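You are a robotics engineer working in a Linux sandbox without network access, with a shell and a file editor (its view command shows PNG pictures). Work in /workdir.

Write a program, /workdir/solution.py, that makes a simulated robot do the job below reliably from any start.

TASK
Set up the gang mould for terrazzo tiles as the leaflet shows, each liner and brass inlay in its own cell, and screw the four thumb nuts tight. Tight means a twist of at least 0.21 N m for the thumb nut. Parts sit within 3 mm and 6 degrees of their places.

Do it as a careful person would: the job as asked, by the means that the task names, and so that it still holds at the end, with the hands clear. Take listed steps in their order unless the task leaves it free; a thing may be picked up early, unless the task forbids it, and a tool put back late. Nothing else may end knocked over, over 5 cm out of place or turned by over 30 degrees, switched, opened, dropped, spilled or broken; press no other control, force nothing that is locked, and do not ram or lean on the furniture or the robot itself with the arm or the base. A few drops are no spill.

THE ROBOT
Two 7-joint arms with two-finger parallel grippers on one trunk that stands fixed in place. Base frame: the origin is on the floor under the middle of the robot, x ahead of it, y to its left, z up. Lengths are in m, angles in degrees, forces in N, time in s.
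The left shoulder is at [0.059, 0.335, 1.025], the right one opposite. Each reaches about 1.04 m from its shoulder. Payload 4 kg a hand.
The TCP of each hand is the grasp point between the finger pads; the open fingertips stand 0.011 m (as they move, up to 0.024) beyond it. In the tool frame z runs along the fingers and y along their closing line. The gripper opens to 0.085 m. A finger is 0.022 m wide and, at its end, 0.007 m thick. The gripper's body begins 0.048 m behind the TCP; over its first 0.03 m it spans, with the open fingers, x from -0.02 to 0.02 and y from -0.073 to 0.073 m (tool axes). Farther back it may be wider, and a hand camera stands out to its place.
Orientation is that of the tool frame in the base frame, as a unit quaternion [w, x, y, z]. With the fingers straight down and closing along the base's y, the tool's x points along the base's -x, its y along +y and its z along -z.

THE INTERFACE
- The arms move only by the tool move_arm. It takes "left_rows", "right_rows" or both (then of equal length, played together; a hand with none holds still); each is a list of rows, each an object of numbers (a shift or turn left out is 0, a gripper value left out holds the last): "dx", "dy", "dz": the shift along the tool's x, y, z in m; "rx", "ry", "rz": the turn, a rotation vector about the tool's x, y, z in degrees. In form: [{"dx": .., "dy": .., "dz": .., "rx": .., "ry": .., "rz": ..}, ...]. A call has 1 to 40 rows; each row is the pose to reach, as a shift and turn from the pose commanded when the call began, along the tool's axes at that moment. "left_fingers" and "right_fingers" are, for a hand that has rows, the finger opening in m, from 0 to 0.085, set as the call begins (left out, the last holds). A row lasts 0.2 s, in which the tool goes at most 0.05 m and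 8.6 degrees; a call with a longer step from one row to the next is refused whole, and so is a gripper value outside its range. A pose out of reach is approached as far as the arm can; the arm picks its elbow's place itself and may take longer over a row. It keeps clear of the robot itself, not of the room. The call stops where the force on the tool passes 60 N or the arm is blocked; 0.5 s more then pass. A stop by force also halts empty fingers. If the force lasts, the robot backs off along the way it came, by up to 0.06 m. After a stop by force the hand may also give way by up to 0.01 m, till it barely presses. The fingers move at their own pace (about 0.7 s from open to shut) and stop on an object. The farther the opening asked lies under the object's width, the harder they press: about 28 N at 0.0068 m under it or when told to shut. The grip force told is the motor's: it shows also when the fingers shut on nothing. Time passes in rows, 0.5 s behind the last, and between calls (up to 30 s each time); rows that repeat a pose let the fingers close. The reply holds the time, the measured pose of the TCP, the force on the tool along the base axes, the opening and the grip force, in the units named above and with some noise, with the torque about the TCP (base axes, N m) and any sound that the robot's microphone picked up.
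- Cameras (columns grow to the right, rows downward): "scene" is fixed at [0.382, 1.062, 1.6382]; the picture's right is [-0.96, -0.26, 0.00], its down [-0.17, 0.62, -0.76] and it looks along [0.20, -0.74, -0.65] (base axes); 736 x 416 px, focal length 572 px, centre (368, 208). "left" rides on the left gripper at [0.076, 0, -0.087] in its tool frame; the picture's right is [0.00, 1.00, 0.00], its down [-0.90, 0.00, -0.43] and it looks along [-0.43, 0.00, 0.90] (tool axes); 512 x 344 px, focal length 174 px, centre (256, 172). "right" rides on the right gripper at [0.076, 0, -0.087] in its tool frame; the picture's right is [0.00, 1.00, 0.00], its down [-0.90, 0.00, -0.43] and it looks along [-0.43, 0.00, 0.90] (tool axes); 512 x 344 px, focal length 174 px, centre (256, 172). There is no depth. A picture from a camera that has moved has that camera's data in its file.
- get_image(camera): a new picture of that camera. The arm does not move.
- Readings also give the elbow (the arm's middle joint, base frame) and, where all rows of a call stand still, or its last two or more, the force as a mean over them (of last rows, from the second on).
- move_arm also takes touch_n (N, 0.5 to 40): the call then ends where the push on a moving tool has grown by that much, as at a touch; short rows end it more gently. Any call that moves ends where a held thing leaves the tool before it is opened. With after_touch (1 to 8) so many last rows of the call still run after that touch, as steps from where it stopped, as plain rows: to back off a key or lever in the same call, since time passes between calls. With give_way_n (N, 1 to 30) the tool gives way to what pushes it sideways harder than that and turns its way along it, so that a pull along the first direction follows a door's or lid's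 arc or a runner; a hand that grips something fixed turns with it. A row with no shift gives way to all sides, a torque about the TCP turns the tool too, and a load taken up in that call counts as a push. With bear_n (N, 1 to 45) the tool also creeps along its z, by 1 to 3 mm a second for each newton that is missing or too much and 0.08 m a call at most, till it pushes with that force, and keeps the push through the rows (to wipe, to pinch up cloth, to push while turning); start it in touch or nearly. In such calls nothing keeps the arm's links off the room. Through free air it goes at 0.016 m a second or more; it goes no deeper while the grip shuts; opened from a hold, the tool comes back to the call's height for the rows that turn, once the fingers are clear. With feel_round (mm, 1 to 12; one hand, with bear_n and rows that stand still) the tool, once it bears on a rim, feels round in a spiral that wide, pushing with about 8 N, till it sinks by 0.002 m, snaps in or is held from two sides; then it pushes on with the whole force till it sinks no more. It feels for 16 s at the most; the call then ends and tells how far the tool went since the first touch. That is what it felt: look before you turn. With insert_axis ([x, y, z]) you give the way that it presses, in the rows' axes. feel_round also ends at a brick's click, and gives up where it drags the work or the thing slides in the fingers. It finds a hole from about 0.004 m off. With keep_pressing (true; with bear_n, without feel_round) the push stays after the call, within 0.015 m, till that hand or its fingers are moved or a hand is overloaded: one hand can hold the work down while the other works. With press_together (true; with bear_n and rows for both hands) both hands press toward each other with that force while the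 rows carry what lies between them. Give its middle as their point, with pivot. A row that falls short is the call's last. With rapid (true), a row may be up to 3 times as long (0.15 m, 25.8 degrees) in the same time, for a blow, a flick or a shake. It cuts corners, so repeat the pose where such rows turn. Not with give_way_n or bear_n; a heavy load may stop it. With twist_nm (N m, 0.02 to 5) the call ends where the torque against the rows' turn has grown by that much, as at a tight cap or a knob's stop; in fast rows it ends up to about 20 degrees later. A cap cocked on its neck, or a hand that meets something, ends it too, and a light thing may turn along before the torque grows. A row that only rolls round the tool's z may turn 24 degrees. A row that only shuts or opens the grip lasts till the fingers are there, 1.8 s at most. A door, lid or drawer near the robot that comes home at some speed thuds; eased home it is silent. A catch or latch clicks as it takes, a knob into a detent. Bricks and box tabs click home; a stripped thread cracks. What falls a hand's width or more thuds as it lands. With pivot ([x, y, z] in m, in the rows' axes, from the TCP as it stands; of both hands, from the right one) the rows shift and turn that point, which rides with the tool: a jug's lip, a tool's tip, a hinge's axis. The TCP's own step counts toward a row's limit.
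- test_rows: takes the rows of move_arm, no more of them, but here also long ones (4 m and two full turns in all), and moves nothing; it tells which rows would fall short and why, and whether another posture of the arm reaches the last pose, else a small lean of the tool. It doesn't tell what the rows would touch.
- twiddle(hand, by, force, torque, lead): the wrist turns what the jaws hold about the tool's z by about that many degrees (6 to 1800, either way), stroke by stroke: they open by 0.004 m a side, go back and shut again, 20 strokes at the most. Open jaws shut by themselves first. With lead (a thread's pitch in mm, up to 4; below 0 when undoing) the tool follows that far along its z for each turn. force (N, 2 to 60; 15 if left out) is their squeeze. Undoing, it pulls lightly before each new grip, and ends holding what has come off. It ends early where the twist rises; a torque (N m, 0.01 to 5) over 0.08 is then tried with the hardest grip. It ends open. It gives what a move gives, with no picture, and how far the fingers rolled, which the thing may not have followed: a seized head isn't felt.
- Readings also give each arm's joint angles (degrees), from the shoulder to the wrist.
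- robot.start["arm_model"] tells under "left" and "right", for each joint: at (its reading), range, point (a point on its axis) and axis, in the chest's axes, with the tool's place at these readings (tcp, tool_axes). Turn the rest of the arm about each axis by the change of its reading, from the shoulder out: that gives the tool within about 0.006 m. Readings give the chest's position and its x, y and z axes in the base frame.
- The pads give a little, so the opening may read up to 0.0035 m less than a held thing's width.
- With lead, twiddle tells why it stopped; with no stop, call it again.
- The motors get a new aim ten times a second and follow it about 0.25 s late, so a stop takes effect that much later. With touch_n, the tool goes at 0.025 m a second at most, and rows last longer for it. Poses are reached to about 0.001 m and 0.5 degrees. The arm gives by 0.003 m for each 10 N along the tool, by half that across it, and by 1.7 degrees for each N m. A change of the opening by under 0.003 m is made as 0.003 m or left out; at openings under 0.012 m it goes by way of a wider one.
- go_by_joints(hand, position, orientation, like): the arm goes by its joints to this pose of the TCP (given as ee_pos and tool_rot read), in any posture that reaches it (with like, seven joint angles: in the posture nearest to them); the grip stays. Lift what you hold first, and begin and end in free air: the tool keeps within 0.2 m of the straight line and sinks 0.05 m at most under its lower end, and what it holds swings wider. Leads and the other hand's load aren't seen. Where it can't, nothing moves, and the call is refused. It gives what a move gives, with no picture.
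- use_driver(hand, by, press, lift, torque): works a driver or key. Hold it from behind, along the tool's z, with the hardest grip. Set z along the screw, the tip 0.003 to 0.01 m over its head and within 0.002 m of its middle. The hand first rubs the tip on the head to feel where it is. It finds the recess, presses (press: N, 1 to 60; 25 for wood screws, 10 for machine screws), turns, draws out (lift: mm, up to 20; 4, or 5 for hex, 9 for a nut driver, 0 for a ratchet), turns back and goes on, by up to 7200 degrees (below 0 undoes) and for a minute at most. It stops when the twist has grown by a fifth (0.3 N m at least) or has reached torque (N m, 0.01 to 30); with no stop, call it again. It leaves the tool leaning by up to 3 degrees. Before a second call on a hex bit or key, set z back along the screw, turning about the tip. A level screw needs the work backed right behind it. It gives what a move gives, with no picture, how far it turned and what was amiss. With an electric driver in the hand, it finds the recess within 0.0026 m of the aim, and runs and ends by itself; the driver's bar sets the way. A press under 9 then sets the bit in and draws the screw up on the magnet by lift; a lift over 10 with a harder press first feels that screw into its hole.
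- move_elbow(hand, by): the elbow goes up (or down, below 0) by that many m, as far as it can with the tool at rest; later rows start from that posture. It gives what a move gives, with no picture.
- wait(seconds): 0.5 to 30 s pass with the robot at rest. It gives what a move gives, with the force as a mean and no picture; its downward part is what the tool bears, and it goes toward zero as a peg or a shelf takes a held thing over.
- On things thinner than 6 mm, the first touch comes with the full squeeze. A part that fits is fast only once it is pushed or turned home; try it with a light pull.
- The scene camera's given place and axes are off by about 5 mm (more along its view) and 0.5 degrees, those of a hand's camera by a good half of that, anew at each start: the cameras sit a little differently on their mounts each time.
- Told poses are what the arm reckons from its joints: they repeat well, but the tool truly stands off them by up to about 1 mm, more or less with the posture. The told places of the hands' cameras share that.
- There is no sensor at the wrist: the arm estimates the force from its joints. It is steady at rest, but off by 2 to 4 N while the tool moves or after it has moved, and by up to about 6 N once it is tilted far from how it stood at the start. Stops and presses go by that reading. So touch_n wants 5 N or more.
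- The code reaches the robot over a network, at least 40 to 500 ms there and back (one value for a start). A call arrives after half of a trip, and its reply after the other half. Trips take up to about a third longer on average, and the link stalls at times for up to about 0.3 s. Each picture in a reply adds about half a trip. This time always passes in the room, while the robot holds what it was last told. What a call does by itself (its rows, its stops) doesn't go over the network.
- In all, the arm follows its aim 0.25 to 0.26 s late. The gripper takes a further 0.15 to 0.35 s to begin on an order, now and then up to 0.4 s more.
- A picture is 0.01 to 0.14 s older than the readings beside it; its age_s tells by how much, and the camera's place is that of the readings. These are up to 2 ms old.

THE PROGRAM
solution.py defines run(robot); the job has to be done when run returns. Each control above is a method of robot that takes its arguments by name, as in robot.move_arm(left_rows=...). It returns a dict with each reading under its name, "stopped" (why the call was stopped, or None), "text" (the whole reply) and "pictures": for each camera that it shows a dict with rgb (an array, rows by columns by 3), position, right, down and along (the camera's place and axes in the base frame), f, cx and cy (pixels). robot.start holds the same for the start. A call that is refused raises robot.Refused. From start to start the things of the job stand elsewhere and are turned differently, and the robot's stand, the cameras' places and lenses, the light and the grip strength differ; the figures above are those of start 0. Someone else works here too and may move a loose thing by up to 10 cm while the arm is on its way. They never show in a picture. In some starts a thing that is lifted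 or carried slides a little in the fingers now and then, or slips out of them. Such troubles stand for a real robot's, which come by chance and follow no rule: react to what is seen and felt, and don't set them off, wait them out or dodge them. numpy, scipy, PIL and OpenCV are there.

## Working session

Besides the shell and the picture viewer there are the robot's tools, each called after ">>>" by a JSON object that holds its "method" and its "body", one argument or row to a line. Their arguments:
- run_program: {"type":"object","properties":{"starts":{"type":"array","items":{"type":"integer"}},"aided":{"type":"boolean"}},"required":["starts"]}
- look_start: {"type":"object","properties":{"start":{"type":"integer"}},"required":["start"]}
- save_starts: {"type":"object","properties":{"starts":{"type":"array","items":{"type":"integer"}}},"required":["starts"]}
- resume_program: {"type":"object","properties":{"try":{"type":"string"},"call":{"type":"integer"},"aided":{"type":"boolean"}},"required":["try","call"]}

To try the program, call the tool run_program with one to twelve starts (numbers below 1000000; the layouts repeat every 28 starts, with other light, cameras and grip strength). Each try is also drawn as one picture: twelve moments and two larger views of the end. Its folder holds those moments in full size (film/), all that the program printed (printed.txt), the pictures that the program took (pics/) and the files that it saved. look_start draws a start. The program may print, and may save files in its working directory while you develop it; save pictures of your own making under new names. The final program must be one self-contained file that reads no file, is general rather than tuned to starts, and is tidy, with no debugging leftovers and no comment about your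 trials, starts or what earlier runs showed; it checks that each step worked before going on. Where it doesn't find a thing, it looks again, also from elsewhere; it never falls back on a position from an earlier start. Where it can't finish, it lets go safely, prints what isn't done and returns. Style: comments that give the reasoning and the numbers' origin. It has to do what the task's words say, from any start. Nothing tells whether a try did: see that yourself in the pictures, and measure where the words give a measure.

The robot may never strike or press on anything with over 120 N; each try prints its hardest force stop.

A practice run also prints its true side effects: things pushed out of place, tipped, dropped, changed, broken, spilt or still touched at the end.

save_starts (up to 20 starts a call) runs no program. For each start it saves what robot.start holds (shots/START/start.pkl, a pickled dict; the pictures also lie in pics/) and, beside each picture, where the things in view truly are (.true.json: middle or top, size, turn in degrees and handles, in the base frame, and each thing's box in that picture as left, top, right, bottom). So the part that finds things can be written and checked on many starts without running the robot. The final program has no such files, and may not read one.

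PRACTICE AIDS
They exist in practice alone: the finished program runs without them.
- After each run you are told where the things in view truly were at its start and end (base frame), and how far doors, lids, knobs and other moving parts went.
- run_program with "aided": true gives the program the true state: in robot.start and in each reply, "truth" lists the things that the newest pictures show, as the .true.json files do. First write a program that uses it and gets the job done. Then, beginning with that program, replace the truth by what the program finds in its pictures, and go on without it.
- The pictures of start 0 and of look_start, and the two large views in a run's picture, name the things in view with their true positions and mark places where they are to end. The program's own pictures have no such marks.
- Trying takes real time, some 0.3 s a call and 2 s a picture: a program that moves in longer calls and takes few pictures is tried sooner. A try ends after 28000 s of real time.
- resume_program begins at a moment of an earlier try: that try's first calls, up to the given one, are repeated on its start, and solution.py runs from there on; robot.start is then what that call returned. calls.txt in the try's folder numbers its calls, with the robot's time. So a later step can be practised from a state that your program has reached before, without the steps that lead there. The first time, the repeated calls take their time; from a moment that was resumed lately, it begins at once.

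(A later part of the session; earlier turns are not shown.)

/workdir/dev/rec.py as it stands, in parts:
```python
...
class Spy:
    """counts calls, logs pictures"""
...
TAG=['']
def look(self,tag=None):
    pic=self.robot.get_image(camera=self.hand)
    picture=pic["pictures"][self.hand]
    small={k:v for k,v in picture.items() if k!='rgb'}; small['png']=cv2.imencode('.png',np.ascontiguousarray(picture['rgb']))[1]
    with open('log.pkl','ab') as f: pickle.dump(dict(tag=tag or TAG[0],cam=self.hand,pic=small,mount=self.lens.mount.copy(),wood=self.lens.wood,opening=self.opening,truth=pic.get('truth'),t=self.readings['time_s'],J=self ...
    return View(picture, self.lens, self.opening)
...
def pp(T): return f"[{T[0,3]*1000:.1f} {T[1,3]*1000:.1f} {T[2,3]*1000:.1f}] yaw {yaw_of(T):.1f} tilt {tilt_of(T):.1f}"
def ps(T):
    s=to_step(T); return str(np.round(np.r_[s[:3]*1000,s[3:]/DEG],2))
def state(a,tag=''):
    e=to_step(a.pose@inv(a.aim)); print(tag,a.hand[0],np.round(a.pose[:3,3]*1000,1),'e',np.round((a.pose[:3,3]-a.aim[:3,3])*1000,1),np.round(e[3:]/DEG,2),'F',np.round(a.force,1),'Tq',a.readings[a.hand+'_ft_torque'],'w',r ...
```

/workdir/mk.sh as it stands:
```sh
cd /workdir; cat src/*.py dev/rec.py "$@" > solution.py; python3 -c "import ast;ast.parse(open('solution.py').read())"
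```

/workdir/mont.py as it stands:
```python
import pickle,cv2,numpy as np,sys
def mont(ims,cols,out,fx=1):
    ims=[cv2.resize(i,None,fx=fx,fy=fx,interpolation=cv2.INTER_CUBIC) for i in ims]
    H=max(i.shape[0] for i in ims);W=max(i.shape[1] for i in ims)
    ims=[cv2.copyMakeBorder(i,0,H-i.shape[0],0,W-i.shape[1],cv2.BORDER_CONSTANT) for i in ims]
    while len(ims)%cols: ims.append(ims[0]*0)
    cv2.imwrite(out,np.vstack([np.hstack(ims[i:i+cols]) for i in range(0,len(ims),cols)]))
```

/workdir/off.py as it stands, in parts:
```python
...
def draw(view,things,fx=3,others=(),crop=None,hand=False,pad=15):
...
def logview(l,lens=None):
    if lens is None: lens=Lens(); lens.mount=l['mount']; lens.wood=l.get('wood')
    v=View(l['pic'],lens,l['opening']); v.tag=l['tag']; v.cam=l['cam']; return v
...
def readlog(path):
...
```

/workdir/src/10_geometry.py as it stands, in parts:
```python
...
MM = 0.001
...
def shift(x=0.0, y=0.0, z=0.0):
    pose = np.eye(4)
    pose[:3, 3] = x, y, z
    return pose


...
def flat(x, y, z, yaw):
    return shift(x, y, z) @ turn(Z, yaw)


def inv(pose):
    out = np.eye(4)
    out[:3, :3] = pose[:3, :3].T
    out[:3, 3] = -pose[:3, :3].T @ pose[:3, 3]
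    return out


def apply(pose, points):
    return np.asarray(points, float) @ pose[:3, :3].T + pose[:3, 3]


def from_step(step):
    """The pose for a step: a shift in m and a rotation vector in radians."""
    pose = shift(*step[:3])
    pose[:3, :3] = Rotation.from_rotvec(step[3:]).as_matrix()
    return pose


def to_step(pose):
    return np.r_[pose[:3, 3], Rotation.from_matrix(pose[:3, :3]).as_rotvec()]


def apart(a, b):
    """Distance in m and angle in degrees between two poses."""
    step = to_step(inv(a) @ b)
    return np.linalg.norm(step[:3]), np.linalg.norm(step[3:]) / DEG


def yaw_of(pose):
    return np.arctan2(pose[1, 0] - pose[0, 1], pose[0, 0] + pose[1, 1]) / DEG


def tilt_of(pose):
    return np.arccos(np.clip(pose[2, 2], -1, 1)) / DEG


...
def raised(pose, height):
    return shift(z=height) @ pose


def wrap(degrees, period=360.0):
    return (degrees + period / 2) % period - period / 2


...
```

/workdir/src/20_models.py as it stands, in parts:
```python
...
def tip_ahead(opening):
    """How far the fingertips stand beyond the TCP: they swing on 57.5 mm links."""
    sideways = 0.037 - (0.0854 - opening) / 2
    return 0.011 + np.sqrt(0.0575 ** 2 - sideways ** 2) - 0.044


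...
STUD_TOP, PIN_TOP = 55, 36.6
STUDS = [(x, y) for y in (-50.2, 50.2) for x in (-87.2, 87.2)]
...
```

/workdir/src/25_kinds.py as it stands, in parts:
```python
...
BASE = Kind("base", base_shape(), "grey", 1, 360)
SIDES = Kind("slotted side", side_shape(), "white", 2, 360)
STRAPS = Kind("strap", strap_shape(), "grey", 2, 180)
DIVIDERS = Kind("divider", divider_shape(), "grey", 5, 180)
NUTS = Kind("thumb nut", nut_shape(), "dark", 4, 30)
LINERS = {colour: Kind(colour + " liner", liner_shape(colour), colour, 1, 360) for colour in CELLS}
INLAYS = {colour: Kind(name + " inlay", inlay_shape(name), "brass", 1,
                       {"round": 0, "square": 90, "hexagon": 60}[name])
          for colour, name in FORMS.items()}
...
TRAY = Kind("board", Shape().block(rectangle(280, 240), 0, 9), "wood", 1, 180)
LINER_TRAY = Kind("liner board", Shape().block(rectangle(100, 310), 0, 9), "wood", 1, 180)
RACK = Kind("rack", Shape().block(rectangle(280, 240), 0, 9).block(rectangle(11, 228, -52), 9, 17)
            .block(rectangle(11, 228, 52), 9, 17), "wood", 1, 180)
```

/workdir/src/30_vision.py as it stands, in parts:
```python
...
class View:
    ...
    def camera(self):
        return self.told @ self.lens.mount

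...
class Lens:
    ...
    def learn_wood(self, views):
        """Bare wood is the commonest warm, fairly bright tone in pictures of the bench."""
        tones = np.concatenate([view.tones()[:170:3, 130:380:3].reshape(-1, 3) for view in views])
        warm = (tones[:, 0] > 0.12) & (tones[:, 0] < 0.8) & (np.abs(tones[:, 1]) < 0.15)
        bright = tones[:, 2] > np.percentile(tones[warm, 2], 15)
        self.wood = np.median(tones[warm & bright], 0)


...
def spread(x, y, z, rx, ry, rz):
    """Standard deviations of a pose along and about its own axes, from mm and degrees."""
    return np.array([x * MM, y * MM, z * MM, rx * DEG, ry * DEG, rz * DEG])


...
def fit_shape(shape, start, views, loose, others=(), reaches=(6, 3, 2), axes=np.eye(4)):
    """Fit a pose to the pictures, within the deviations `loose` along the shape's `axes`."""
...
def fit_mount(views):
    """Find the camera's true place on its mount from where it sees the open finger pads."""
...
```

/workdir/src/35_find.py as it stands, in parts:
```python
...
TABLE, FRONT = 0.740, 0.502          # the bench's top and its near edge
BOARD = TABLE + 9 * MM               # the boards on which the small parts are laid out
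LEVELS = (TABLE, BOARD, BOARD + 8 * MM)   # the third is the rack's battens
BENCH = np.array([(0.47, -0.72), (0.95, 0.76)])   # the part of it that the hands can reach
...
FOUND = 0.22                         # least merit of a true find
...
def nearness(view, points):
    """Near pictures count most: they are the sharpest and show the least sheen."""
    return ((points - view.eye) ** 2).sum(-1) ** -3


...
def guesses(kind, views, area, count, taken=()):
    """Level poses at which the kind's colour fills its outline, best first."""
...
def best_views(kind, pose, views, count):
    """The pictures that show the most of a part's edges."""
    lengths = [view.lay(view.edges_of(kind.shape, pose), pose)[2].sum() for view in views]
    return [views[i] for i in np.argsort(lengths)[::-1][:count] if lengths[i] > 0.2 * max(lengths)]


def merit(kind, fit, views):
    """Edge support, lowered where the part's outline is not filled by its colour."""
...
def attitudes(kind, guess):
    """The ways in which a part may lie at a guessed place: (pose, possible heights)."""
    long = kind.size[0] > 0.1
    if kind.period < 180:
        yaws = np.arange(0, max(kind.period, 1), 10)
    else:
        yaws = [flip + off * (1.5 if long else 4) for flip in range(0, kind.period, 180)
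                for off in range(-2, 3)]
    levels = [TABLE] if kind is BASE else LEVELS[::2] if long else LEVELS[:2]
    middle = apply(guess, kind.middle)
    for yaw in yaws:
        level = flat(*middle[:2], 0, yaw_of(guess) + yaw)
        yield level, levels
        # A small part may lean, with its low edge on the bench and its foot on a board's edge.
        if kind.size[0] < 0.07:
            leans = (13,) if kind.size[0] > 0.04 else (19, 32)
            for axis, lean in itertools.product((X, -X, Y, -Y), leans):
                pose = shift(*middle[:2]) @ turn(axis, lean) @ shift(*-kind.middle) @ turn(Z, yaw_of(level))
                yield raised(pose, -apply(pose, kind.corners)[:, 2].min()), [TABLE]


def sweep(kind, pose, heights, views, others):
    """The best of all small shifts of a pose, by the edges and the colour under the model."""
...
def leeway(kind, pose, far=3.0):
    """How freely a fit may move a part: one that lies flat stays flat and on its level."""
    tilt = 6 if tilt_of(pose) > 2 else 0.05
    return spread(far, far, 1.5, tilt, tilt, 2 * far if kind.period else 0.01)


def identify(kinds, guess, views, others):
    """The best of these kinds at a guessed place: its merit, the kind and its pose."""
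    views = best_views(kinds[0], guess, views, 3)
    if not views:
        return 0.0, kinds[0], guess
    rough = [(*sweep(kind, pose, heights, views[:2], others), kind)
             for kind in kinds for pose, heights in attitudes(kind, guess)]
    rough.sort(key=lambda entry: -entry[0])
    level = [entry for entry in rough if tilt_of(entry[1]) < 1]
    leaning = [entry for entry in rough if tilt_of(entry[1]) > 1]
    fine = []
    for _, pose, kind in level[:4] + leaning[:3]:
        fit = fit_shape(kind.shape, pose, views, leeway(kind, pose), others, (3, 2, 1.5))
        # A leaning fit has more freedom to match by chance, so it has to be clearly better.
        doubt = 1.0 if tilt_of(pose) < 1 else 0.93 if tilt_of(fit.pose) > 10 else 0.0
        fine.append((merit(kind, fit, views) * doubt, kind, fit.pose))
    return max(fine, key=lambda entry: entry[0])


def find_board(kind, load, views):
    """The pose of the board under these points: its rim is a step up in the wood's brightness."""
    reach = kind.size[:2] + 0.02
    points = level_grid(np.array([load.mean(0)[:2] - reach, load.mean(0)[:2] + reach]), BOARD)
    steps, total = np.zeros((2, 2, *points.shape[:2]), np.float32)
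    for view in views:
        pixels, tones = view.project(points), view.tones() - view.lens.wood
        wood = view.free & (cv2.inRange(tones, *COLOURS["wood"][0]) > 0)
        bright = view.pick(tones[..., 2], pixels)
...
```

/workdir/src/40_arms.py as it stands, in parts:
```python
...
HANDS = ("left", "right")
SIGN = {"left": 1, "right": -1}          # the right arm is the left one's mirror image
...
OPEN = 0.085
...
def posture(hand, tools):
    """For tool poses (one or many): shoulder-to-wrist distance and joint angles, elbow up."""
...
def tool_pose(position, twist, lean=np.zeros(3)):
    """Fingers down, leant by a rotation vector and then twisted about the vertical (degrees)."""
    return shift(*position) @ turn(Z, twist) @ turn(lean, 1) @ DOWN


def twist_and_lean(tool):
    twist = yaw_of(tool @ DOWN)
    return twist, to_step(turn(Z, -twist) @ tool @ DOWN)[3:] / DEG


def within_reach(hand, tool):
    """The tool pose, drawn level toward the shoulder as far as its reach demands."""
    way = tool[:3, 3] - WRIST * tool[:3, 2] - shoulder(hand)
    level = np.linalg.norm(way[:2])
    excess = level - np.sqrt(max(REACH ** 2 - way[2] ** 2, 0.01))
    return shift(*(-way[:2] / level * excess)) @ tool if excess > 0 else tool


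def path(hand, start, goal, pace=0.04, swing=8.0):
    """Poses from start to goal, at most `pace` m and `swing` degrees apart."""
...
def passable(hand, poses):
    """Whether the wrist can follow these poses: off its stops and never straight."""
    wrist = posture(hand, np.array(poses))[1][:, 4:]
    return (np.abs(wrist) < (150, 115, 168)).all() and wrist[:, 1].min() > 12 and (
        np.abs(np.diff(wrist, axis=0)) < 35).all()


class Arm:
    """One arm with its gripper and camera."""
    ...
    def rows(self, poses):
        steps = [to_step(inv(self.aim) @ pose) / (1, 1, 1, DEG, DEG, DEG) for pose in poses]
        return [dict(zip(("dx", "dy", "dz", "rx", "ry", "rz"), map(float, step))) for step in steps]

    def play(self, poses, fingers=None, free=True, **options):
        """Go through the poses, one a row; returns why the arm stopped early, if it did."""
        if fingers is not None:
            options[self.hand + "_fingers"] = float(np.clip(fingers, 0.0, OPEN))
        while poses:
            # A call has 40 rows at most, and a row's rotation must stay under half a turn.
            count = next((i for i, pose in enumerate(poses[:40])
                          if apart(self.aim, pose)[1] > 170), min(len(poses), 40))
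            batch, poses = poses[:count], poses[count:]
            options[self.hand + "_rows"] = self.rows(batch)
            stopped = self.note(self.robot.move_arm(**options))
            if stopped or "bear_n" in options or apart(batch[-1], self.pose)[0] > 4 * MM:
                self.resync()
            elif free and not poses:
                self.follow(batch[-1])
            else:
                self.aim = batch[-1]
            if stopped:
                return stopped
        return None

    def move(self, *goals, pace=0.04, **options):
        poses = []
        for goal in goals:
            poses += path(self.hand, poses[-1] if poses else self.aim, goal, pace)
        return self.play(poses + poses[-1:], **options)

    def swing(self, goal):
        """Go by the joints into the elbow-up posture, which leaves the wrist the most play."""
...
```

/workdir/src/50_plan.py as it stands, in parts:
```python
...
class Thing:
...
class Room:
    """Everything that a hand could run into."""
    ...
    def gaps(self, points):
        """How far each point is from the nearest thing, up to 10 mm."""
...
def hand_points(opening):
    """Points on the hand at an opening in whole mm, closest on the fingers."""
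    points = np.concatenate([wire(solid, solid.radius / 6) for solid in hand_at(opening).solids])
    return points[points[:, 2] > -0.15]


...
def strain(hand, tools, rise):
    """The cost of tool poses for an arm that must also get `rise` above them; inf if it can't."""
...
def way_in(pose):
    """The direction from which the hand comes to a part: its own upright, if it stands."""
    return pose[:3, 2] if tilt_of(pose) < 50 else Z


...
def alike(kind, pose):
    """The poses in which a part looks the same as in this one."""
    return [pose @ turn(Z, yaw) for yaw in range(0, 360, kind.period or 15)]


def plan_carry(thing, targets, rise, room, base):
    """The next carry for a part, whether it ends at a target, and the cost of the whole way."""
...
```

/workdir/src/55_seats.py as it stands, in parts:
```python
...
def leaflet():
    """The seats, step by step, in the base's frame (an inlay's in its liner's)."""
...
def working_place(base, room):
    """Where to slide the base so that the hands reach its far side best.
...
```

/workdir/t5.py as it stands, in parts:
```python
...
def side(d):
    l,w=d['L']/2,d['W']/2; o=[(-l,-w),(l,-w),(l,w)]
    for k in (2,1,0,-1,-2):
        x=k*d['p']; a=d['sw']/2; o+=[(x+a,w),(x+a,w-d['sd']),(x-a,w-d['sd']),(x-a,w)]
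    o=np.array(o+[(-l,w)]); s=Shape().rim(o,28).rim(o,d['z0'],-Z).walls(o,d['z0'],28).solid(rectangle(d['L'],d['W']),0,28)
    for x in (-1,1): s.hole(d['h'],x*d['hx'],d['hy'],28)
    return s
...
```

```bash
cd /workdir; python3 - <<'E'
s=open('src/35_find.py').read()
i=s.index('def identify'); j=s.index('def find_board')
s=s[:i]+'''def identify(kind, guess, views, others):
    """The best pose of a kind of part near a guessed one, with its merit."""
    views = best_views(kind, guess, views, 3)
    if not views:
        return 0.0, guess
    rough = [sweep(kind, pose, heights, views[:2], others) for pose, heights in attitudes(kind, guess)]
    rough = [pose for _, pose in sorted(rough, key=lambda entry: -entry[0])]
    level = [pose for pose in rough if tilt_of(pose) < 1]
    leaning = [pose for pose in rough if tilt_of(pose) > 1]
    fine = []
    for pose in level[:3] + leaning[:3]:
        fit = fit_shape(kind.shape, pose, views, leeway(kind, pose), others, (3, 2, 1.5))
        # A leaning fit has more freedom to match by chance, so it has to be clearly better.
        doubt = 1.0 if tilt_of(pose) < 1 else 0.93 if tilt_of(fit.pose) > 10 else 0.0
        fine.append((merit(kind, fit, views) * doubt, fit.pose))
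    return max(fine, key=lambda entry: entry[0])


'''+s[j:]
s=s.replace("levels = [TABLE] if kind is BASE else LEVELS[::2] if long else LEVELS[:2]","levels = {BASE: [TABLE], DIVIDERS: [BOARD]}.get(kind, LEVELS[::2] if long else LEVELS[:2])")
open('src/35_find.py','w').write(s)
E
cat > src/60_bench.py <<'E'


# ---------------------------------------------------------------------------
# What lies on the bench
# ---------------------------------------------------------------------------

GROUPS = [[BASE], [SIDES], [STRAPS], *([kind] for kind in LINERS.values()), [DIVIDERS],
          list(INLAYS.values()), [NUTS]]   # kinds of one colour and size are looked for together


class Bench:
    """The things that have been found, and the leaflet's seats."""

    def __init__(self):
        self.things, self.steps = [], leaflet()
        self.seats = [seat for step in self.steps for seat in step]

    def all_of(self, *kinds):
        return [thing for thing in self.things if thing.kind in kinds]

    def missing(self, kinds):
        return [kind for kind in kinds for _ in range(kind.count - len(self.all_of(kind)))]

    def loose(self, kind):
        return [thing for thing in self.all_of(kind) if all(seat.thing is not thing for seat in self.seats)]

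    @property
    def base(self):
        return self.all_of(BASE)[0]

    def room(self, without=None):
        return Room([thing for thing in self.things if thing is not without])

    def around(self, pose, without=None):
        """The parts that may hide one at this pose from a camera."""
        return [(thing.kind.shape, thing.pose) for thing in self.things
                if thing is not without and thing.kind.colour != "wood"
                and np.linalg.norm(thing.middle - pose[:3, 3]) < 0.1 + thing.kind.size[0] / 2]

    def find(self, kinds, views, area=BENCH):
        """Look in the pictures for the parts of these kinds that are not yet known."""
        missing, finds = self.missing(kinds), []
        if missing:
            taken = [(thing.kind, thing.pose) for thing in self.things if thing.kind.colour != "wood"]
            for guess in guesses(missing[0], views, area, len(missing) + 2, taken):
                finds += [(*identify(kind, guess, views, self.around(guess)), kind)
                          for kind in dict.fromkeys(missing)]
        for score, pose, kind in sorted(finds, key=lambda entry: -entry[0]):
            parts = Room([thing for thing in self.things if thing.kind.colour != "wood"])
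            twice = (parts.gaps(apply(pose, kind.body)) < 0).mean() > 0.15
            if score > FOUND and self.missing([kind]) and not twice:
                self.things.append(Thing(kind, pose))
                note("found", kind.name, score, pose)

    def find_boards(self, views):
        for board, kinds in ((RACK, [STRAPS, SIDES]), (LINER_TRAY, LINERS.values()), (TRAY, [DIVIDERS])):
            load = np.array([thing.middle for thing in self.all_of(*kinds)])
            if len(load):
                self.things.append(Thing(board, find_board(board, load, views)))

    def move_mould(self, pose):
        """Give the base a new pose; what has been built on it goes along."""
        change = pose @ inv(self.base.pose)
        for thing in [self.base] + [seat.thing for seat in self.seats if seat.thing]:
            thing.pose = change @ thing.pose

    def place_of(self, seat):
        return (seat.on.thing if seat.on else self.base).pose @ seat.local
E
cat > src/70_job.py <<'E'


# ---------------------------------------------------------------------------
# The job
# ---------------------------------------------------------------------------

SAFE = TABLE + 0.074   # nothing on the bench is as high: the mould with its nuts comes to 62 mm


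class Trouble(Exception):
    """A step did not go as it should."""


def note(*words):
    pass


class Job:
    def __init__(self, robot):
        self.robot, self.readings = robot, dict(robot.start)
        self.arms = {hand: Arm(robot, hand, self.readings) for hand in HANDS}
        self.bench = Bench()

    # -- Getting about ------------------------------------------------------

    def aloft(self, tool, load=(), level=SAFE):
        """A tool pose, raised till the hand and its load (points in its frame) clear everything."""
        points = np.r_[hand_points(0), hand_points(85), np.reshape(load, (-1, 3))]
        return raised(tool, max(level - apply(tool, points)[:, 2].min(), 0.0))

    def travel(self, arm, goal, load=(), fingers=None):
        """Up, across and down to the goal."""
        start, end = (within_reach(arm.hand, self.aloft(tool, load)) for tool in (arm.aim, goal))
        across = [self.aloft(pose, load, SAFE - 0.003) for pose in path(arm.hand, start, end)]
        # The elbow drifts sideways over many moves, and the wrist's joints with it.
        askew = np.abs(arm.joints - posture(arm.hand, arm.aim)[1]).max() > 25
        if not len(load) and (askew or not passable(arm.hand, [start] + across)):
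            self.check(arm.move(start, raised(start, 0.05)))
            if arm.swing(raised(end, 0.05)):
                return self.check(arm.move(end, goal, fingers=fingers))
        rise = path(arm.hand, arm.aim, start, 0.02)
        if fingers is not None:
            self.check(arm.play(rise))
            rise = []
        self.check(arm.play(rise + across + path(arm.hand, end, goal, 0.02) + [goal], fingers))

    def check(self, stopped):
        if stopped:
            raise Trouble(stopped)

    def park(self, arm):
        """Out of the other arm's way and clear of the bench."""
        place = tool_pose((0.5, 0.52 * SIGN[arm.hand], 0.95), 150 * SIGN[arm.hand])
        if apart(arm.aim, place)[0] > 0.02:
            self.travel(arm, place)

    def use(self, hand):
        self.park(self.arms[HANDS[hand == "left"]])
        return self.arms[hand]

    # -- Looking ------------------------------------------------------------

    def survey(self):
        """Each hand looks along its half of the bench, in pictures that overlap by half."""
        for hand, arm in self.arms.items():
            arm.swing(tool_pose((0.55, 0.55 * SIGN[hand], 0.95), 90 * SIGN[hand]))
        views = []
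        for hand, arm in self.arms.items():
            own = []
            for y in np.arange(0.6, -0.01, -0.12):
                self.travel(arm, tool_pose((0.67, y * SIGN[hand], 0.873), 90 * SIGN[hand]), fingers=OPEN)
                own.append(arm.look())
            self.park(arm)
            arm.lens.learn_wood(own[1:])
            fit_mount(own)
            views += own
        for kinds in GROUPS:
            self.bench.find(kinds, views)
        self.bench.find_boards(views)

    def refit(self, thing, view):
        """Fit a resting part anew; returns the merit of the fit."""
        kind, others = thing.kind, self.bench.around(thing.pose, thing)
        start = sweep(kind, thing.pose, [0.0], [view], others)[1]
        fit = fit_shape(kind.shape, start, [view], leeway(kind, start), others, (3, 2, 1.5))
        score = merit(kind, fit, [view])
        note("refit", kind.name, score, inv(thing.pose) @ fit.pose)
        if score > FOUND:
            thing.pose = fit.pose
        return score

    def refit_base(self, view, held=None):
        base = self.bench.base
        start = flat(*base.pose[:2, 3], TABLE, yaw_of(base.pose))
        fit = fit_shape(BASE.shape, start, [view], spread(3, 3, 1, 0.15, 0.15, 2),
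                        self.bench.around(base.pose, base), (5, 3, 2, 1.5))
        note("base", fit.support, fit.length, inv(base.pose) @ fit.pose)
        self.bench.move_mould(fit.pose)

    def refit_held(self, thing, view, grip):
        """The grip as the picture shows it: the pads fix three ways of the part, three are free."""
        fit = fit_shape(thing.kind.shape, view.tool @ inv(grip), [view],
                        spread(2, 0.3, 1.5, 0.3, 2, 0.4), (), (5, 3, 2, 1.5), grip)
        thing.pose = fit.pose
        note("held", fit.support, fit.length, inv(grip) @ inv(fit.pose) @ view.tool)
        return inv(fit.pose) @ view.tool

    # -- Step 1: the base ---------------------------------------------------

    def slide_base(self):
        """Both hands take the two near studs and slide the base to where they reach all of it."""
        base = self.bench.base
        goal = working_place(base.pose, self.bench.room(base))
        note("slide", base.pose, goal)
        studs = np.array([(x, y, STUD_TOP - 16) for x, y in STUDS]) * MM
        near = studs[np.argsort(apply(base.pose, studs)[:, 0])[:2]]
        near = near[np.argsort(-apply(base.pose, near)[:, 1])]
        grips = {}
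        for (hand, arm), stud in zip(self.arms.items(), near):
            # Cameras and wrists outward, so that the hands have room side by side.
            twist = wrap(yaw_of(base.pose), 180) - 180 * (wrap(yaw_of(base.pose), 180) * SIGN[hand] > 0) * SIGN[hand]
            options = [tool_pose(apply(base.pose, stud), twist, lean * Y) @ shift(z=-tip_ahead(0.0))
                       for lean in range(0, -26, -5)]
            grips[hand] = next((inv(base.pose) @ tool for tool in options if all(
                np.isfinite(strain(hand, pose @ inv(base.pose) @ tool, 0.04)) for pose in (base.pose, goal))),
                inv(base.pose) @ options[-1])
        for hand, arm in self.arms.items():
            self.travel(arm, self.aloft(base.pose @ grips[hand]), fingers=0.03)
            self.refit_base(arm.look())
            self.check(arm.move(base.pose @ grips[hand], pace=0.005, touch_n=10))
        count = int(apart(base.pose, goal)[0] / 0.003 + apart(base.pose, goal)[1]) + 1
        step = to_step(inv(base.pose) @ goal)
        self.together({hand: [base.pose @ grips[hand]] for hand in HANDS}, 0.0)
        self.together({hand: [base.pose @ from_step(step * min(i / count, 1)) @ grips[hand]
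                              for i in range(1, count + 3)] for hand in HANDS})
        self.together({hand: [goal @ grips[hand]] for hand in HANDS}, 0.03)
        self.bench.move_mould(goal)
        for arm in self.arms.values():
            self.check(arm.move(self.aloft(arm.aim), pace=0.02))
        self.refit_base(self.arms["left"].look())

    def together(self, poses, fingers=None):
        options = {hand + "_rows": self.arms[hand].rows(poses[hand]) for hand in HANDS}
        if fingers is not None:
            options.update({hand + "_fingers": fingers for hand in HANDS})
        stopped = self.arms["left"].note(self.robot.move_arm(**options))
        for hand, arm in self.arms.items():
            arm.aim = arm.pose if stopped else poses[hand][-1]
        return stopped

    # -- Picking and placing ------------------------------------------------

    def take(self, thing, carry):
        arm = self.use(carry.hand)
        opening = min(carry.width + 2 * carry.take_play, OPEN)
        way = way_in(thing.pose)
        above = lambda tool: shift(*way / way[2] * (self.aloft(tool)[2, 3] - tool[2, 3])) @ tool
        self.travel(arm, within_reach(arm.hand, above(thing.pose @ carry.grip)), fingers=OPEN)
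        self.refit(thing, arm.look())
        tool = thing.pose @ carry.grip
        self.check(arm.move(within_reach(arm.hand, above(tool)), shift(*way * 0.045) @ tool, fingers=opening))
        self.check(arm.move(tool, pace=0.005, touch_n=10))
        grip = inv(thing.pose) @ arm.pose
        arm.play([arm.aim], 0.0, free=False)
        state(arm, "gripped")
        if not -0.004 < arm.opening - carry.width < 0.002:
            raise Trouble("the fingers did not close on the " + thing.kind.name)
        # Closing centres the part between the pads and squares it to them.
        slip = to_step(inv(carry.grip) @ grip) * (1, 0, 1, 0, 1, 0)
        return arm, carry.grip @ from_step(slip)

    def release(self, arm, carry):
        arm.play([arm.aim], carry.width + 2 * min(carry.leave_play, 0.004), free=False)
        self.check(arm.move(within_reach(arm.hand, self.aloft(arm.aim)), pace=0.015))

    def set_down(self, arm, thing, grip, carry):
        load = apply(inv(grip), thing.kind.corners)
        self.travel(arm, self.aloft(carry.target @ grip, load), load)
        grip = self.refit_held(thing, arm.look(), grip)
        tool = carry.target @ grip
        self.check(arm.move(raised(tool, 0.005), pace=0.005, touch_n=10))
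        arm.move(raised(tool, -0.002), pace=0.001, touch_n=6)
        state(arm, "set down")
        thing.pose = carry.target
        self.release(arm, carry)

    def bring(self, seat):
        """Fetch the best-placed part for a seat; returns with it held just above its entry."""
        bench = self.bench
        while True:
            targets = alike(seat.kind, bench.place_of(seat))
            plans = [(*plan_carry(thing, targets, seat.entry + 0.005, bench.room(thing), bench.base.pose), thing)
                     for thing in bench.loose(seat.kind)]
            carry, direct, cost, thing = min(plans, key=lambda plan: plan[2])
            note("plan", seat.name, carry.hand, direct, carry.cost, twist_and_lean(carry.grip)[1][1], carry.width * 1000,
                 carry.take_play * 1000, carry.leave_play * 1000)
            arm, grip = self.take(thing, carry)
            if direct:
                return arm, thing, grip, carry
            self.set_down(arm, thing, grip, carry)

    def fill(self, seat):
        arm, thing, grip, carry = self.bring(seat)
        bench, load = self.bench, apply(inv(grip), thing.kind.corners)
        turned = inv(bench.place_of(seat)) @ carry.target
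        self.travel(arm, raised(carry.target, max(seat.entry + 0.005, 0.02)) @ grip, load)
        view = arm.look()
        grip = self.refit_held(thing, view, grip)
        self.refit_base(view)
        tool = bench.place_of(seat) @ turned @ grip
        self.insert(arm, seat, tool)
        thing.pose, seat.thing = arm.pose @ inv(grip), thing
        self.release(arm, carry)
        self.refit(thing, arm.look())
        note("seated", inv(bench.place_of(seat) @ turned) @ thing.pose)

    def insert(self, arm, seat, tool):
        arm.move(raised(tool, seat.entry + 0.003), pace=0.004)
        state(arm, "above")
        stopped = arm.move(raised(tool, seat.entry - 0.005), pace=0.001, touch_n=6)
        state(arm, "entry %.1f" % ((arm.pose[2, 3] - tool[2, 3]) * 1000))
        if stopped:
            arm.play([arm.aim] * 3, bear_n=8, feel_round=4, insert_axis=(-arm.aim[2, :3]).tolist())
            print(self.readings["text"][-400:])
            state(arm, "felt %.1f" % ((arm.pose[2, 3] - tool[2, 3]) * 1000))
            tool = shift(*(arm.pose[:2, 3] - tool[:2, 3])) @ tool
        arm.move(raised(tool, -0.002), pace=0.002, touch_n=8)
        state(arm, "bottom %.1f" % ((arm.pose[2, 3] - tool[2, 3]) * 1000))
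E
cat >> dev/rec.py <<'E'
def note(*w):
    print(' ',*[(pp(x) if np.linalg.norm(x[:3,3])>.2 else ps(x)) if isinstance(x,np.ndarray) and x.shape==(4,4) else (round(float(x),2) if isinstance(x,(float,np.floating)) else x) for x in w])
ALLK={k.name:k for k in [BASE,SIDES,STRAPS,DIVIDERS,NUTS,TRAY,LINER_TRAY,RACK,*LINERS.values(),*INLAYS.values()]}
def dump(job,name):
    b=job.bench
    d=dict(things=[(t.kind.name,t.pose) for t in b.things],seats=[b.things.index(s.thing) if s.thing else None for s in b.seats],
           arms={h:(a.aim,a.doubt,a.lens.mount,a.lens.wood) for h,a in job.arms.items()},readings={k:v for k,v in job.readings.items() if k not in('pictures','truth')},n=job.robot.n)
    pickle.dump(d,open(f'ck_{name}.pkl','wb')); print('== checkpoint',name,'call',job.robot.n,'t',job.readings['time_s'],'cpu',round(time.process_time()))
def restore(job,f):
    d=pickle.load(open(f,'rb')); b=job.bench
    b.things=[Thing(ALLK[n],p) for n,p in d['things']]
    for s,i in zip(b.seats,d['seats']): s.thing=None if i is None else b.things[i]
    for h,a in job.arms.items(): a.aim,a.doubt,a.lens.mount,a.lens.wood=d['arms'][h]
    job.readings.update(d['readings']); job.robot.n=d['n']
def devjob(robot,f=None):
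    r=Spy(robot); st=r.start
    if f: r.start=dict(pickle.load(open(f,'rb'))['readings'])
    job=Job(r)
    if f: restore(job,f)
    return job
E
cat > dev/e7.py <<'E'
def run(robot):
    job=devjob(robot); TAG[0]='survey'; job.survey(); TAG[0]=''; dump(job,'survey')
    job.slide_base(); dump(job,'base')
    for i,seat in enumerate(job.bench.seats[:3]):
        job.fill(seat); dump(job,i)
E
bash mk.sh dev/e7.py
```

```text
(no output)
```

>>> {"method": "run_program", "body": {
  "starts": [0]
}}

```text
start 0: the program ran to its end; ended at 303 s after 117 calls; force stops 0; side effects: none; picture: runs/011_start0/film.png
truly, at the start (base frame, m): gang mould base middle [0.754, 0.025, 0.767], turned -89.0 degrees; slotted side middle [0.689, 0.262, 0.771], turned 2.0 degrees; clamp strap middle [0.684, 0.434, 0.761], turned 2.0 degrees; slotted side middle [0.688, 0.319, 0.771], turned 2.0 degrees; clamp strap middle [0.686, 0.377, 0.761], turned 2.0 degrees; divider middle [0.585, -0.195, 0.77], turned -90.0 degrees; divider middle [0.635, -0.195, 0.77], turned -90.0 degrees; divider middle [0.685, -0.195, 0.77], turned -90.0 degrees; divider middle [0.735, -0.195, 0.77], turned -90.0 degrees; divider middle [0.785, -0.195, 0.77], turned -90.0 degrees; round inlay middle [0.765, -0.284, 0.758], turned -90.0 degrees; red liner middle [0.531, -0.081, 0.755], turned 14.0 degrees; square inlay middle [0.536, -0.179, 0.755], turned -13.0 degrees; blue liner middle [0.574, 0.166, 0.756], turned -86.0 degrees; green liner middle [0.61, -0.07, 0.755], turned -14.0 degrees; hexagon inlay middle [0.814, -0.287, 0.758], turned -91.0 degrees
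truly, at the end (base frame, m): gang mould base middle [0.722, 0.043, 0.767], turned -89.0 degrees; slotted side middle [0.648, 0.052, 0.77], turned -87.0 degrees; clamp strap middle [0.684, 0.434, 0.761], turned 2.0 degrees; slotted side middle [0.7, 0.039, 0.765], turned 92.0 degrees; clamp strap middle [0.686, 0.377, 0.761], turned 2.0 degrees; divider middle [0.585, -0.195, 0.77], turned -90.0 degrees; divider middle [0.635, -0.195, 0.77], turned -90.0 degrees; divider middle [0.785, -0.195, 0.77], turned -90.0 degrees; red liner middle [0.717, 0.134, 0.786], turned -88.0 degrees; square inlay middle [0.536, -0.179, 0.755], turned -13.0 degrees; blue liner middle [0.574, 0.166, 0.756], turned -86.0 degrees; green liner middle [0.609, -0.07, 0.755], turned -14.0 degrees; yellow liner middle [0.59, 0.084, 0.756], turned -90.0 degrees; thumb nut middle [0.536, -0.36, 0.752], turned -18.0 degrees; thumb nut middle [0.724, -0.405, 0.747], turned 127.0 degrees; thumb nut middle [0.683, -0.341, 0.756], turned -54.0 degrees
left joints allow a turn about the tool's z of: [130.0, -250.0]
the left tool went since the first touch: [-0.0018, -0.0016, -0.0007]
chest position: [0.0002, -0.0, 1.0249]
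chest axes: [[1.0, 0.0, 0.0], [0.0, 1.0, 0.0], [0.0, 0.0, 1.0]]
felt 43.2 l [671.   47.5 824.5] e [0. 0. 0.] [0. 0. 0.] F [ 0.2 -0.1  6.8] Tq [-0.34, -0.06, 0.16] w 30.0 27.9 t 253.2  
bottom 43.2 l [670.6  47.5 824.5] e [0. 0. 0.] [0. 0. 0.] F [0.1 1.9 2.1] Tq [-0.32, -0.01, 0.01] w 30.0 28.4 t 255.1 stopped in row 5 (left hand): the force on the tool changed by as much as was asked; the commanded pose now lies on the row's line, as far along as the tool got 
  refit slotted side 0.7 [ 0.06 -1.12  1.22 -0.   -0.02 -0.32]
  seated [ 1.91 -2.78 44.43  0.28 -0.16  0.1 ]
== checkpoint 1 call 102 t 258.0 cpu 32
  plan red liner left True 2.19 -10.0 48.3 6.0 6.0
  refit red liner 0.46 [-5.3  -2.94 -1.72  1.66  3.54  1.52]
gripped l [528.  -86.9 774.7] e [-0.1  0.5  0.3] [-0.02 -0.09 -0.12] F [1.  0.6 1.7] Tq [-0.36, 0.05, 0.05] w 48.4 27.8 t 270.0  
  held 0.52 485.25 [ 4.01 -0.11 -3.16 -0.14 -2.28 -0.3 ]
  base 0.13 1123.9 [ 1.78 -2.26 -0.6   0.02  0.06  0.79]
above l [713.  134.7 807.4] e [0.4 0.  0.1] [ 0.12  0.16 -0.16] F [ 1.6  1.8 -1.3] Tq [-0.32, 0.07, 0.13] w 48.4 27.3 t 277.6  
entry 28.0 l [712.7 134.7 806.7] e [0. 0. 0.] [0. 0. 0.] F [1.2 1.6 0.2] Tq [-0.32, 0.02, 0.12] w 48.4 28.3 t 280.0 stopped in row 7 (left hand): the force on the tool changed by as much as was asked; the commanded pose now lies on the row's line, as far along as the tool got 
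t_gripper_width: 0.0304
right_gripper_force: 0.0
right_joint angles: [-23.1, 27.9, 0.2, 88.0, 0.3, 64.1, 53.5]
right_elbow: [0.2388, -0.4121, 1.397]
left joints allow a turn about the tool's z of: [50.0, -360.0]
the left tool went since the first touch: [-0.002, -0.0014, -0.0002]
chest position: [0.0001, -0.0001, 1.0249]
chest axes: [[1.0, 0.0, 0.0001], [0.0, 1.0, 0.0001], [-0.0001, -0.0001, 1.0]]
felt 27.6 l [711.1 133.1 806.3] e [0. 0. 0.] [0. 0. 0.] F [0.5 1.  7.5] Tq [-0.05, -0.1, -0.07] w 48.4 27.9 t 297.6  
bottom 27.6 l [711.3 133.3 806.3] e [0. 0. 0.] [0. 0. 0.] F [ 0.2 -0.1  0.3] Tq [-0.01, -0.01, 0.04] w 48.4 28.4 t 299.3 stopped in row 4 (left hand): the force on the tool changed by as much as was asked; the commanded pose now lies on the row's line, as far along as the tool got 
  refit red liner 0.56 [ 0.43 -2.07  1.38  0.    0.   -0.33]
  seated [ 1.79 -2.9  29.04  0.36  0.12 -0.1 ]
== checkpoint 2 call 117 t 302.7 cpu 32
```

```bash
cd /workdir; grep -v "found" runs/011_start0/printed.txt | cut -c1-190 | head -60
```

```text
== checkpoint survey call 40 t 62.0 cpu 17
  slide [754.7 24.5 738.2] yaw -89.0 tilt 0.0 [718.7 48.5 738.2] yaw -89.0 tilt 0.0
  base 0.54 846.64 [-0.84 -1.25  2.78 -0.07 -0.03  0.23]
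  base 0.65 773.26 [-0.1   0.63 -2.7   0.09  0.02 -0.03]
  base 0.37 862.38 [-0.63  2.73  3.46 -0.06 -0.03  0.29]
== checkpoint base call 54 t 108.5 cpu 19
  plan slotted side, pin side left False 0.54 -5.0 30.0 6.0 6.0
  refit slotted side 0.69 [ 1.46  0.85  1.72 -0.   -0.05  0.  ]
gripped l [689.1 318.4 789.1] e [-0.1 -0.2  0.3] [-0.07  0.08 -0.08] F [0.6 0.4 3. ] Tq [-0.22, -0.05, 0.05] w 30.0 27.8 t 146.3  
  held 0.76 534.5 [-0.23  0.03 -1.74  0.11  0.08 -0.04]
set down l [711.6  49.7 783. ] e [ 0.1 -0.   0.8] [ 0.03 -0.16  0.08] F [-0.3 -1.   4. ] Tq [-0.03, -0.14, 0.07] w 30.0 27.4 t 157.1  
  plan slotted side, pin side left True 2.39 30.0 30.0 6.0 6.0
  refit slotted side 0.77 [-0.53  0.05  1.65  0.   -0.01  0.2 ]
gripped l [711.5  54.1 785.4] e [ 0.3 -0.   0.1] [-0.01 -0.02 -0.07] F [-3.1 -1.   2. ] Tq [0.27, -0.55, 0.26] w 30.0 27.8 t 180.5  
  held 0.81 538.92 [ 0.83 -0.02 -1.11 -0.07  0.41 -0.06]
  base 0.52 540.01 [-1.09 -0.49 -1.6   0.02 -0.04  0.14]
above l [771.1  57.3 830. ] e [ 0.1  0.2 -0. ] [ 0.12 -0.15  0.04] F [-2.5 -0.6 -0.1] Tq [0.14, -0.34, 0.2] w 30.0 27.7 t 184.9  
entry 46.6 l [771.1  57.1 829.6] e [0. 0. 0.] [0. 0. 0.] F [-2.2 -0.6  2.3] Tq [0.19, -0.42, 0.16] w 30.0 27.7 t 187.2 stopped in row 7 (left hand): the force on the tool changed by as much 
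.03]
right_gripper_width: 0.0304
right_gripper_force: 0.1
right_joint angles: [-23.1, 27.9, 0.3, 88.0, 0.3, 64.1, 53.5]
right_elbow: [0.2388, -0.4121, 1.397]
left joints allow a turn about the tool's z of: [100.0, -260.0]
the left tool went since the first touch: [-0.0008, -0.001, -0.0007]
chest position: [0.0001, -0.0, 1.0249]
chest axes: [[1.0, 0.0, 0.0001], [0.0, 1.0, 0.0], [-0.0001, 0.0, 1.0]]
felt 46.0 l [770.4  56.1 829. ] e [0. 0. 0.] [0. 0. 0.] F [-2.4 -1.3  6.6] Tq [0.33, -0.58, 0.3] w 30.0 27.7 t 204.7  
bottom 46.0 l [770.4  55.9 829. ] e [0. 0. 0.] [0. 0. 0.] F [-2.5 -1.9  1.8] Tq [0.39, -0.42, 0.23] w 30.0 27.7 t 206.7 stopped in row 5 (left hand): the force on the tool changed by as much
  refit slotted side 0.76 [-0.03  1.48  0.   -0.   -0.02  0.42]
  seated [-1.31  1.95 46.   -0.3   0.15  0.09]
== checkpoint 0 call 86 t 210.0 cpu 32
  plan slotted side, plain side left True 0.38 -0.0 30.0 6.0 6.0
  refit slotted side 0.72 [ 1.19  0.7   0.54 -0.   -0.06 -0.03]
gripped l [690.1 261.5 787.5] e [ 0.2 -0.1  0.6] [-0.06  0.02  0.15] F [0.1 0.4 2.5] Tq [-0.09, -0.29, 0.17] w 30.0 28.1 t 226.7  
  held 0.71 518.16 [-0.33  0.02 -0.85  0.11 -0.37 -0.23]
  base 0.18 299.12 [ 0.59  1.71  0.4   0.02  0.06 -0.75]
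above l [672.6  49.1 828.7] e [ 0.2 -0.1  0.3] [ 0.16 -0.2  -0.18] F [ 0.2  0.8 -1.6] Tq [-0.25, 0.09, 0.12] w 30.0 28.1 t 232.9  
entry 43.9 l [672.5  49.4 825.2] e [0. 0. 0.] [0. 0. 0.] F [ 0.4 -0.3 -0.9] Tq [0.02, -0.02, 0.09] w 30.0 27.6 t 235.6 stopped in row 9 (left hand): the force on the tool changed by as much 
.25, 0.17]
right_gripper_width: 0.0304
right_gripper_force: 0.1
right_joint angles: [-23.1, 27.9, 0.3, 88.0, 0.3, 64.1, 53.5]
right_elbow: [0.2388, -0.4121, 1.397]
left joints allow a turn about the tool's z of: [130.0, -250.0]
the left tool went since the first touch: [-0.0018, -0.0016, -0.0007]
chest position: [0.0002, -0.0, 1.0249]
chest axes: [[1.0, 0.0, 0.0], [0.0, 1.0, 0.0], [0.0, 0.0, 1.0]]
felt 43.2 l [671.   47.5 824.5] e [0. 0. 0.] [0. 0. 0.] F [ 0.2 -0.1  6.8] Tq [-0.34, -0.06, 0.16] w 30.0 27.9 t 253.2  
bottom 43.2 l [670.6  47.5 824.5] e [0. 0. 0.] [0. 0. 0.] F [0.1 1.9 2.1] Tq [-0.32, -0.01, 0.01] w 30.0 28.4 t 255.1 stopped in row 5 (left hand): the force on the tool changed by as much a
  refit slotted side 0.7 [ 0.06 -1.12  1.22 -0.   -0.02 -0.32]
  seated [ 1.91 -2.78 44.43  0.28 -0.16  0.1 ]
== checkpoint 1 call 102 t 258.0 cpu 32
  plan red liner left True 2.19 -10.0 48.3 6.0 6.0
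  refit red liner 0.46 [-5.3  -2.94 -1.72  1.66  3.54  1.52]
gripped l [528.  -86.9 774.7] e [-0.1  0.5  0.3] [-0.02 -0.09 -0.12] F [1.  0.6 1.7] Tq [-0.36, 0.05, 0.05] w 48.4 27.8 t 270.0  
  held 0.52 485.25 [ 4.01 -0.11 -3.16 -0.14 -2.28 -0.3 ]
  base 0.13 1123.9 [ 1.78 -2.26 -0.6   0.02  0.06  0.79]
above l [713.  134.7 807.4] e [0.4 0.  0.1] [ 0.12  0.16 -0.16] F [ 1.6  1.8 -1.3] Tq [-0.32, 0.07, 0.13] w 48.4 27.3 t 277.6  
entry 28.0 l [712.7 134.7 806.7] e [0. 0. 0.] [0. 0. 0.] F [1.2 1.6 0.2] Tq [-0.32, 0.02, 0.12] w 48.4 28.3 t 280.0 stopped in row 7 (left hand): the force on the tool changed by as much as 
```

View /workdir/runs/011_start0/film.png

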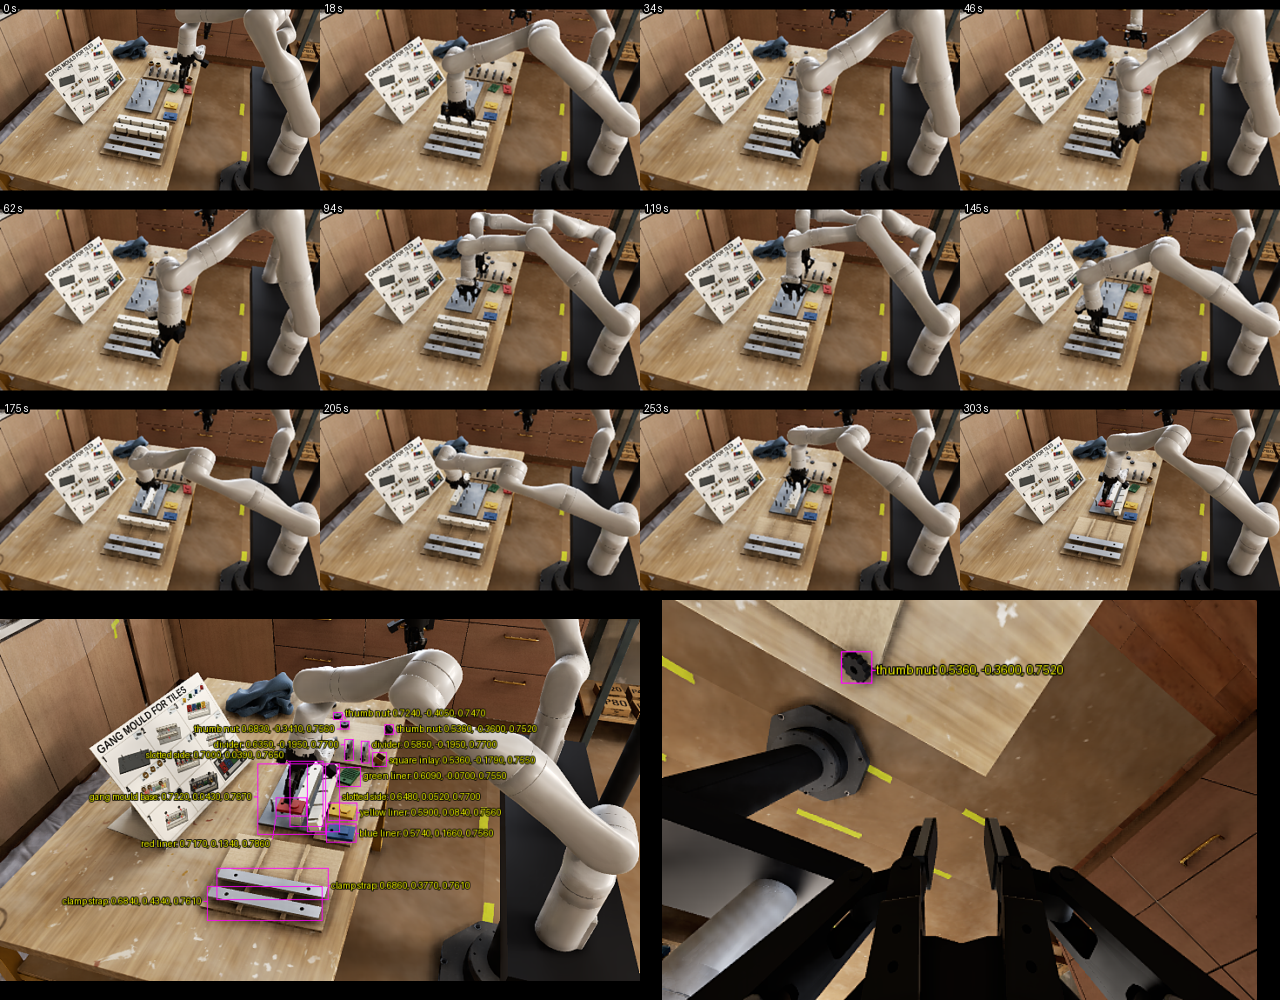

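```bash
cd /workdir; cat > t18.py <<'E'
from off import *
L=readlog('runs/011_start0/log.pkl'); print([(i,l['n']) for i,l in enumerate(L)])
d=pickle.load(open('runs/011_start0/ck_base.pkl','rb')); b=d['things'][0][1]; print(pp(b))
ims=[]
for i in (14,18):
    v=logview(L[i]); ims.append(draw(v,[(BASE.shape,b if i==14 else flat(.722,.043,.74,-89))],fx=3)[:900])
mont(ims,1,'v/a.png',fx=.9)
E
python3 t18.py
```

```text
[(0, 5), (1, 8), (2, 11), (3, 14), (4, 17), (5, 20), (6, 24), (7, 27), (8, 30), (9, 33), (10, 36), (11, 39), (12, 43), (13, 47), (14, 54), (15, 61), (16, 66), (17, 74), (18, 79), (19, 86), (20, 90), (21, 95), (22, 102), (23, 105), (24, 110), (25, 117)]
[721.42 49.22 741.68] yaw -88.75 tilt 0.04
```

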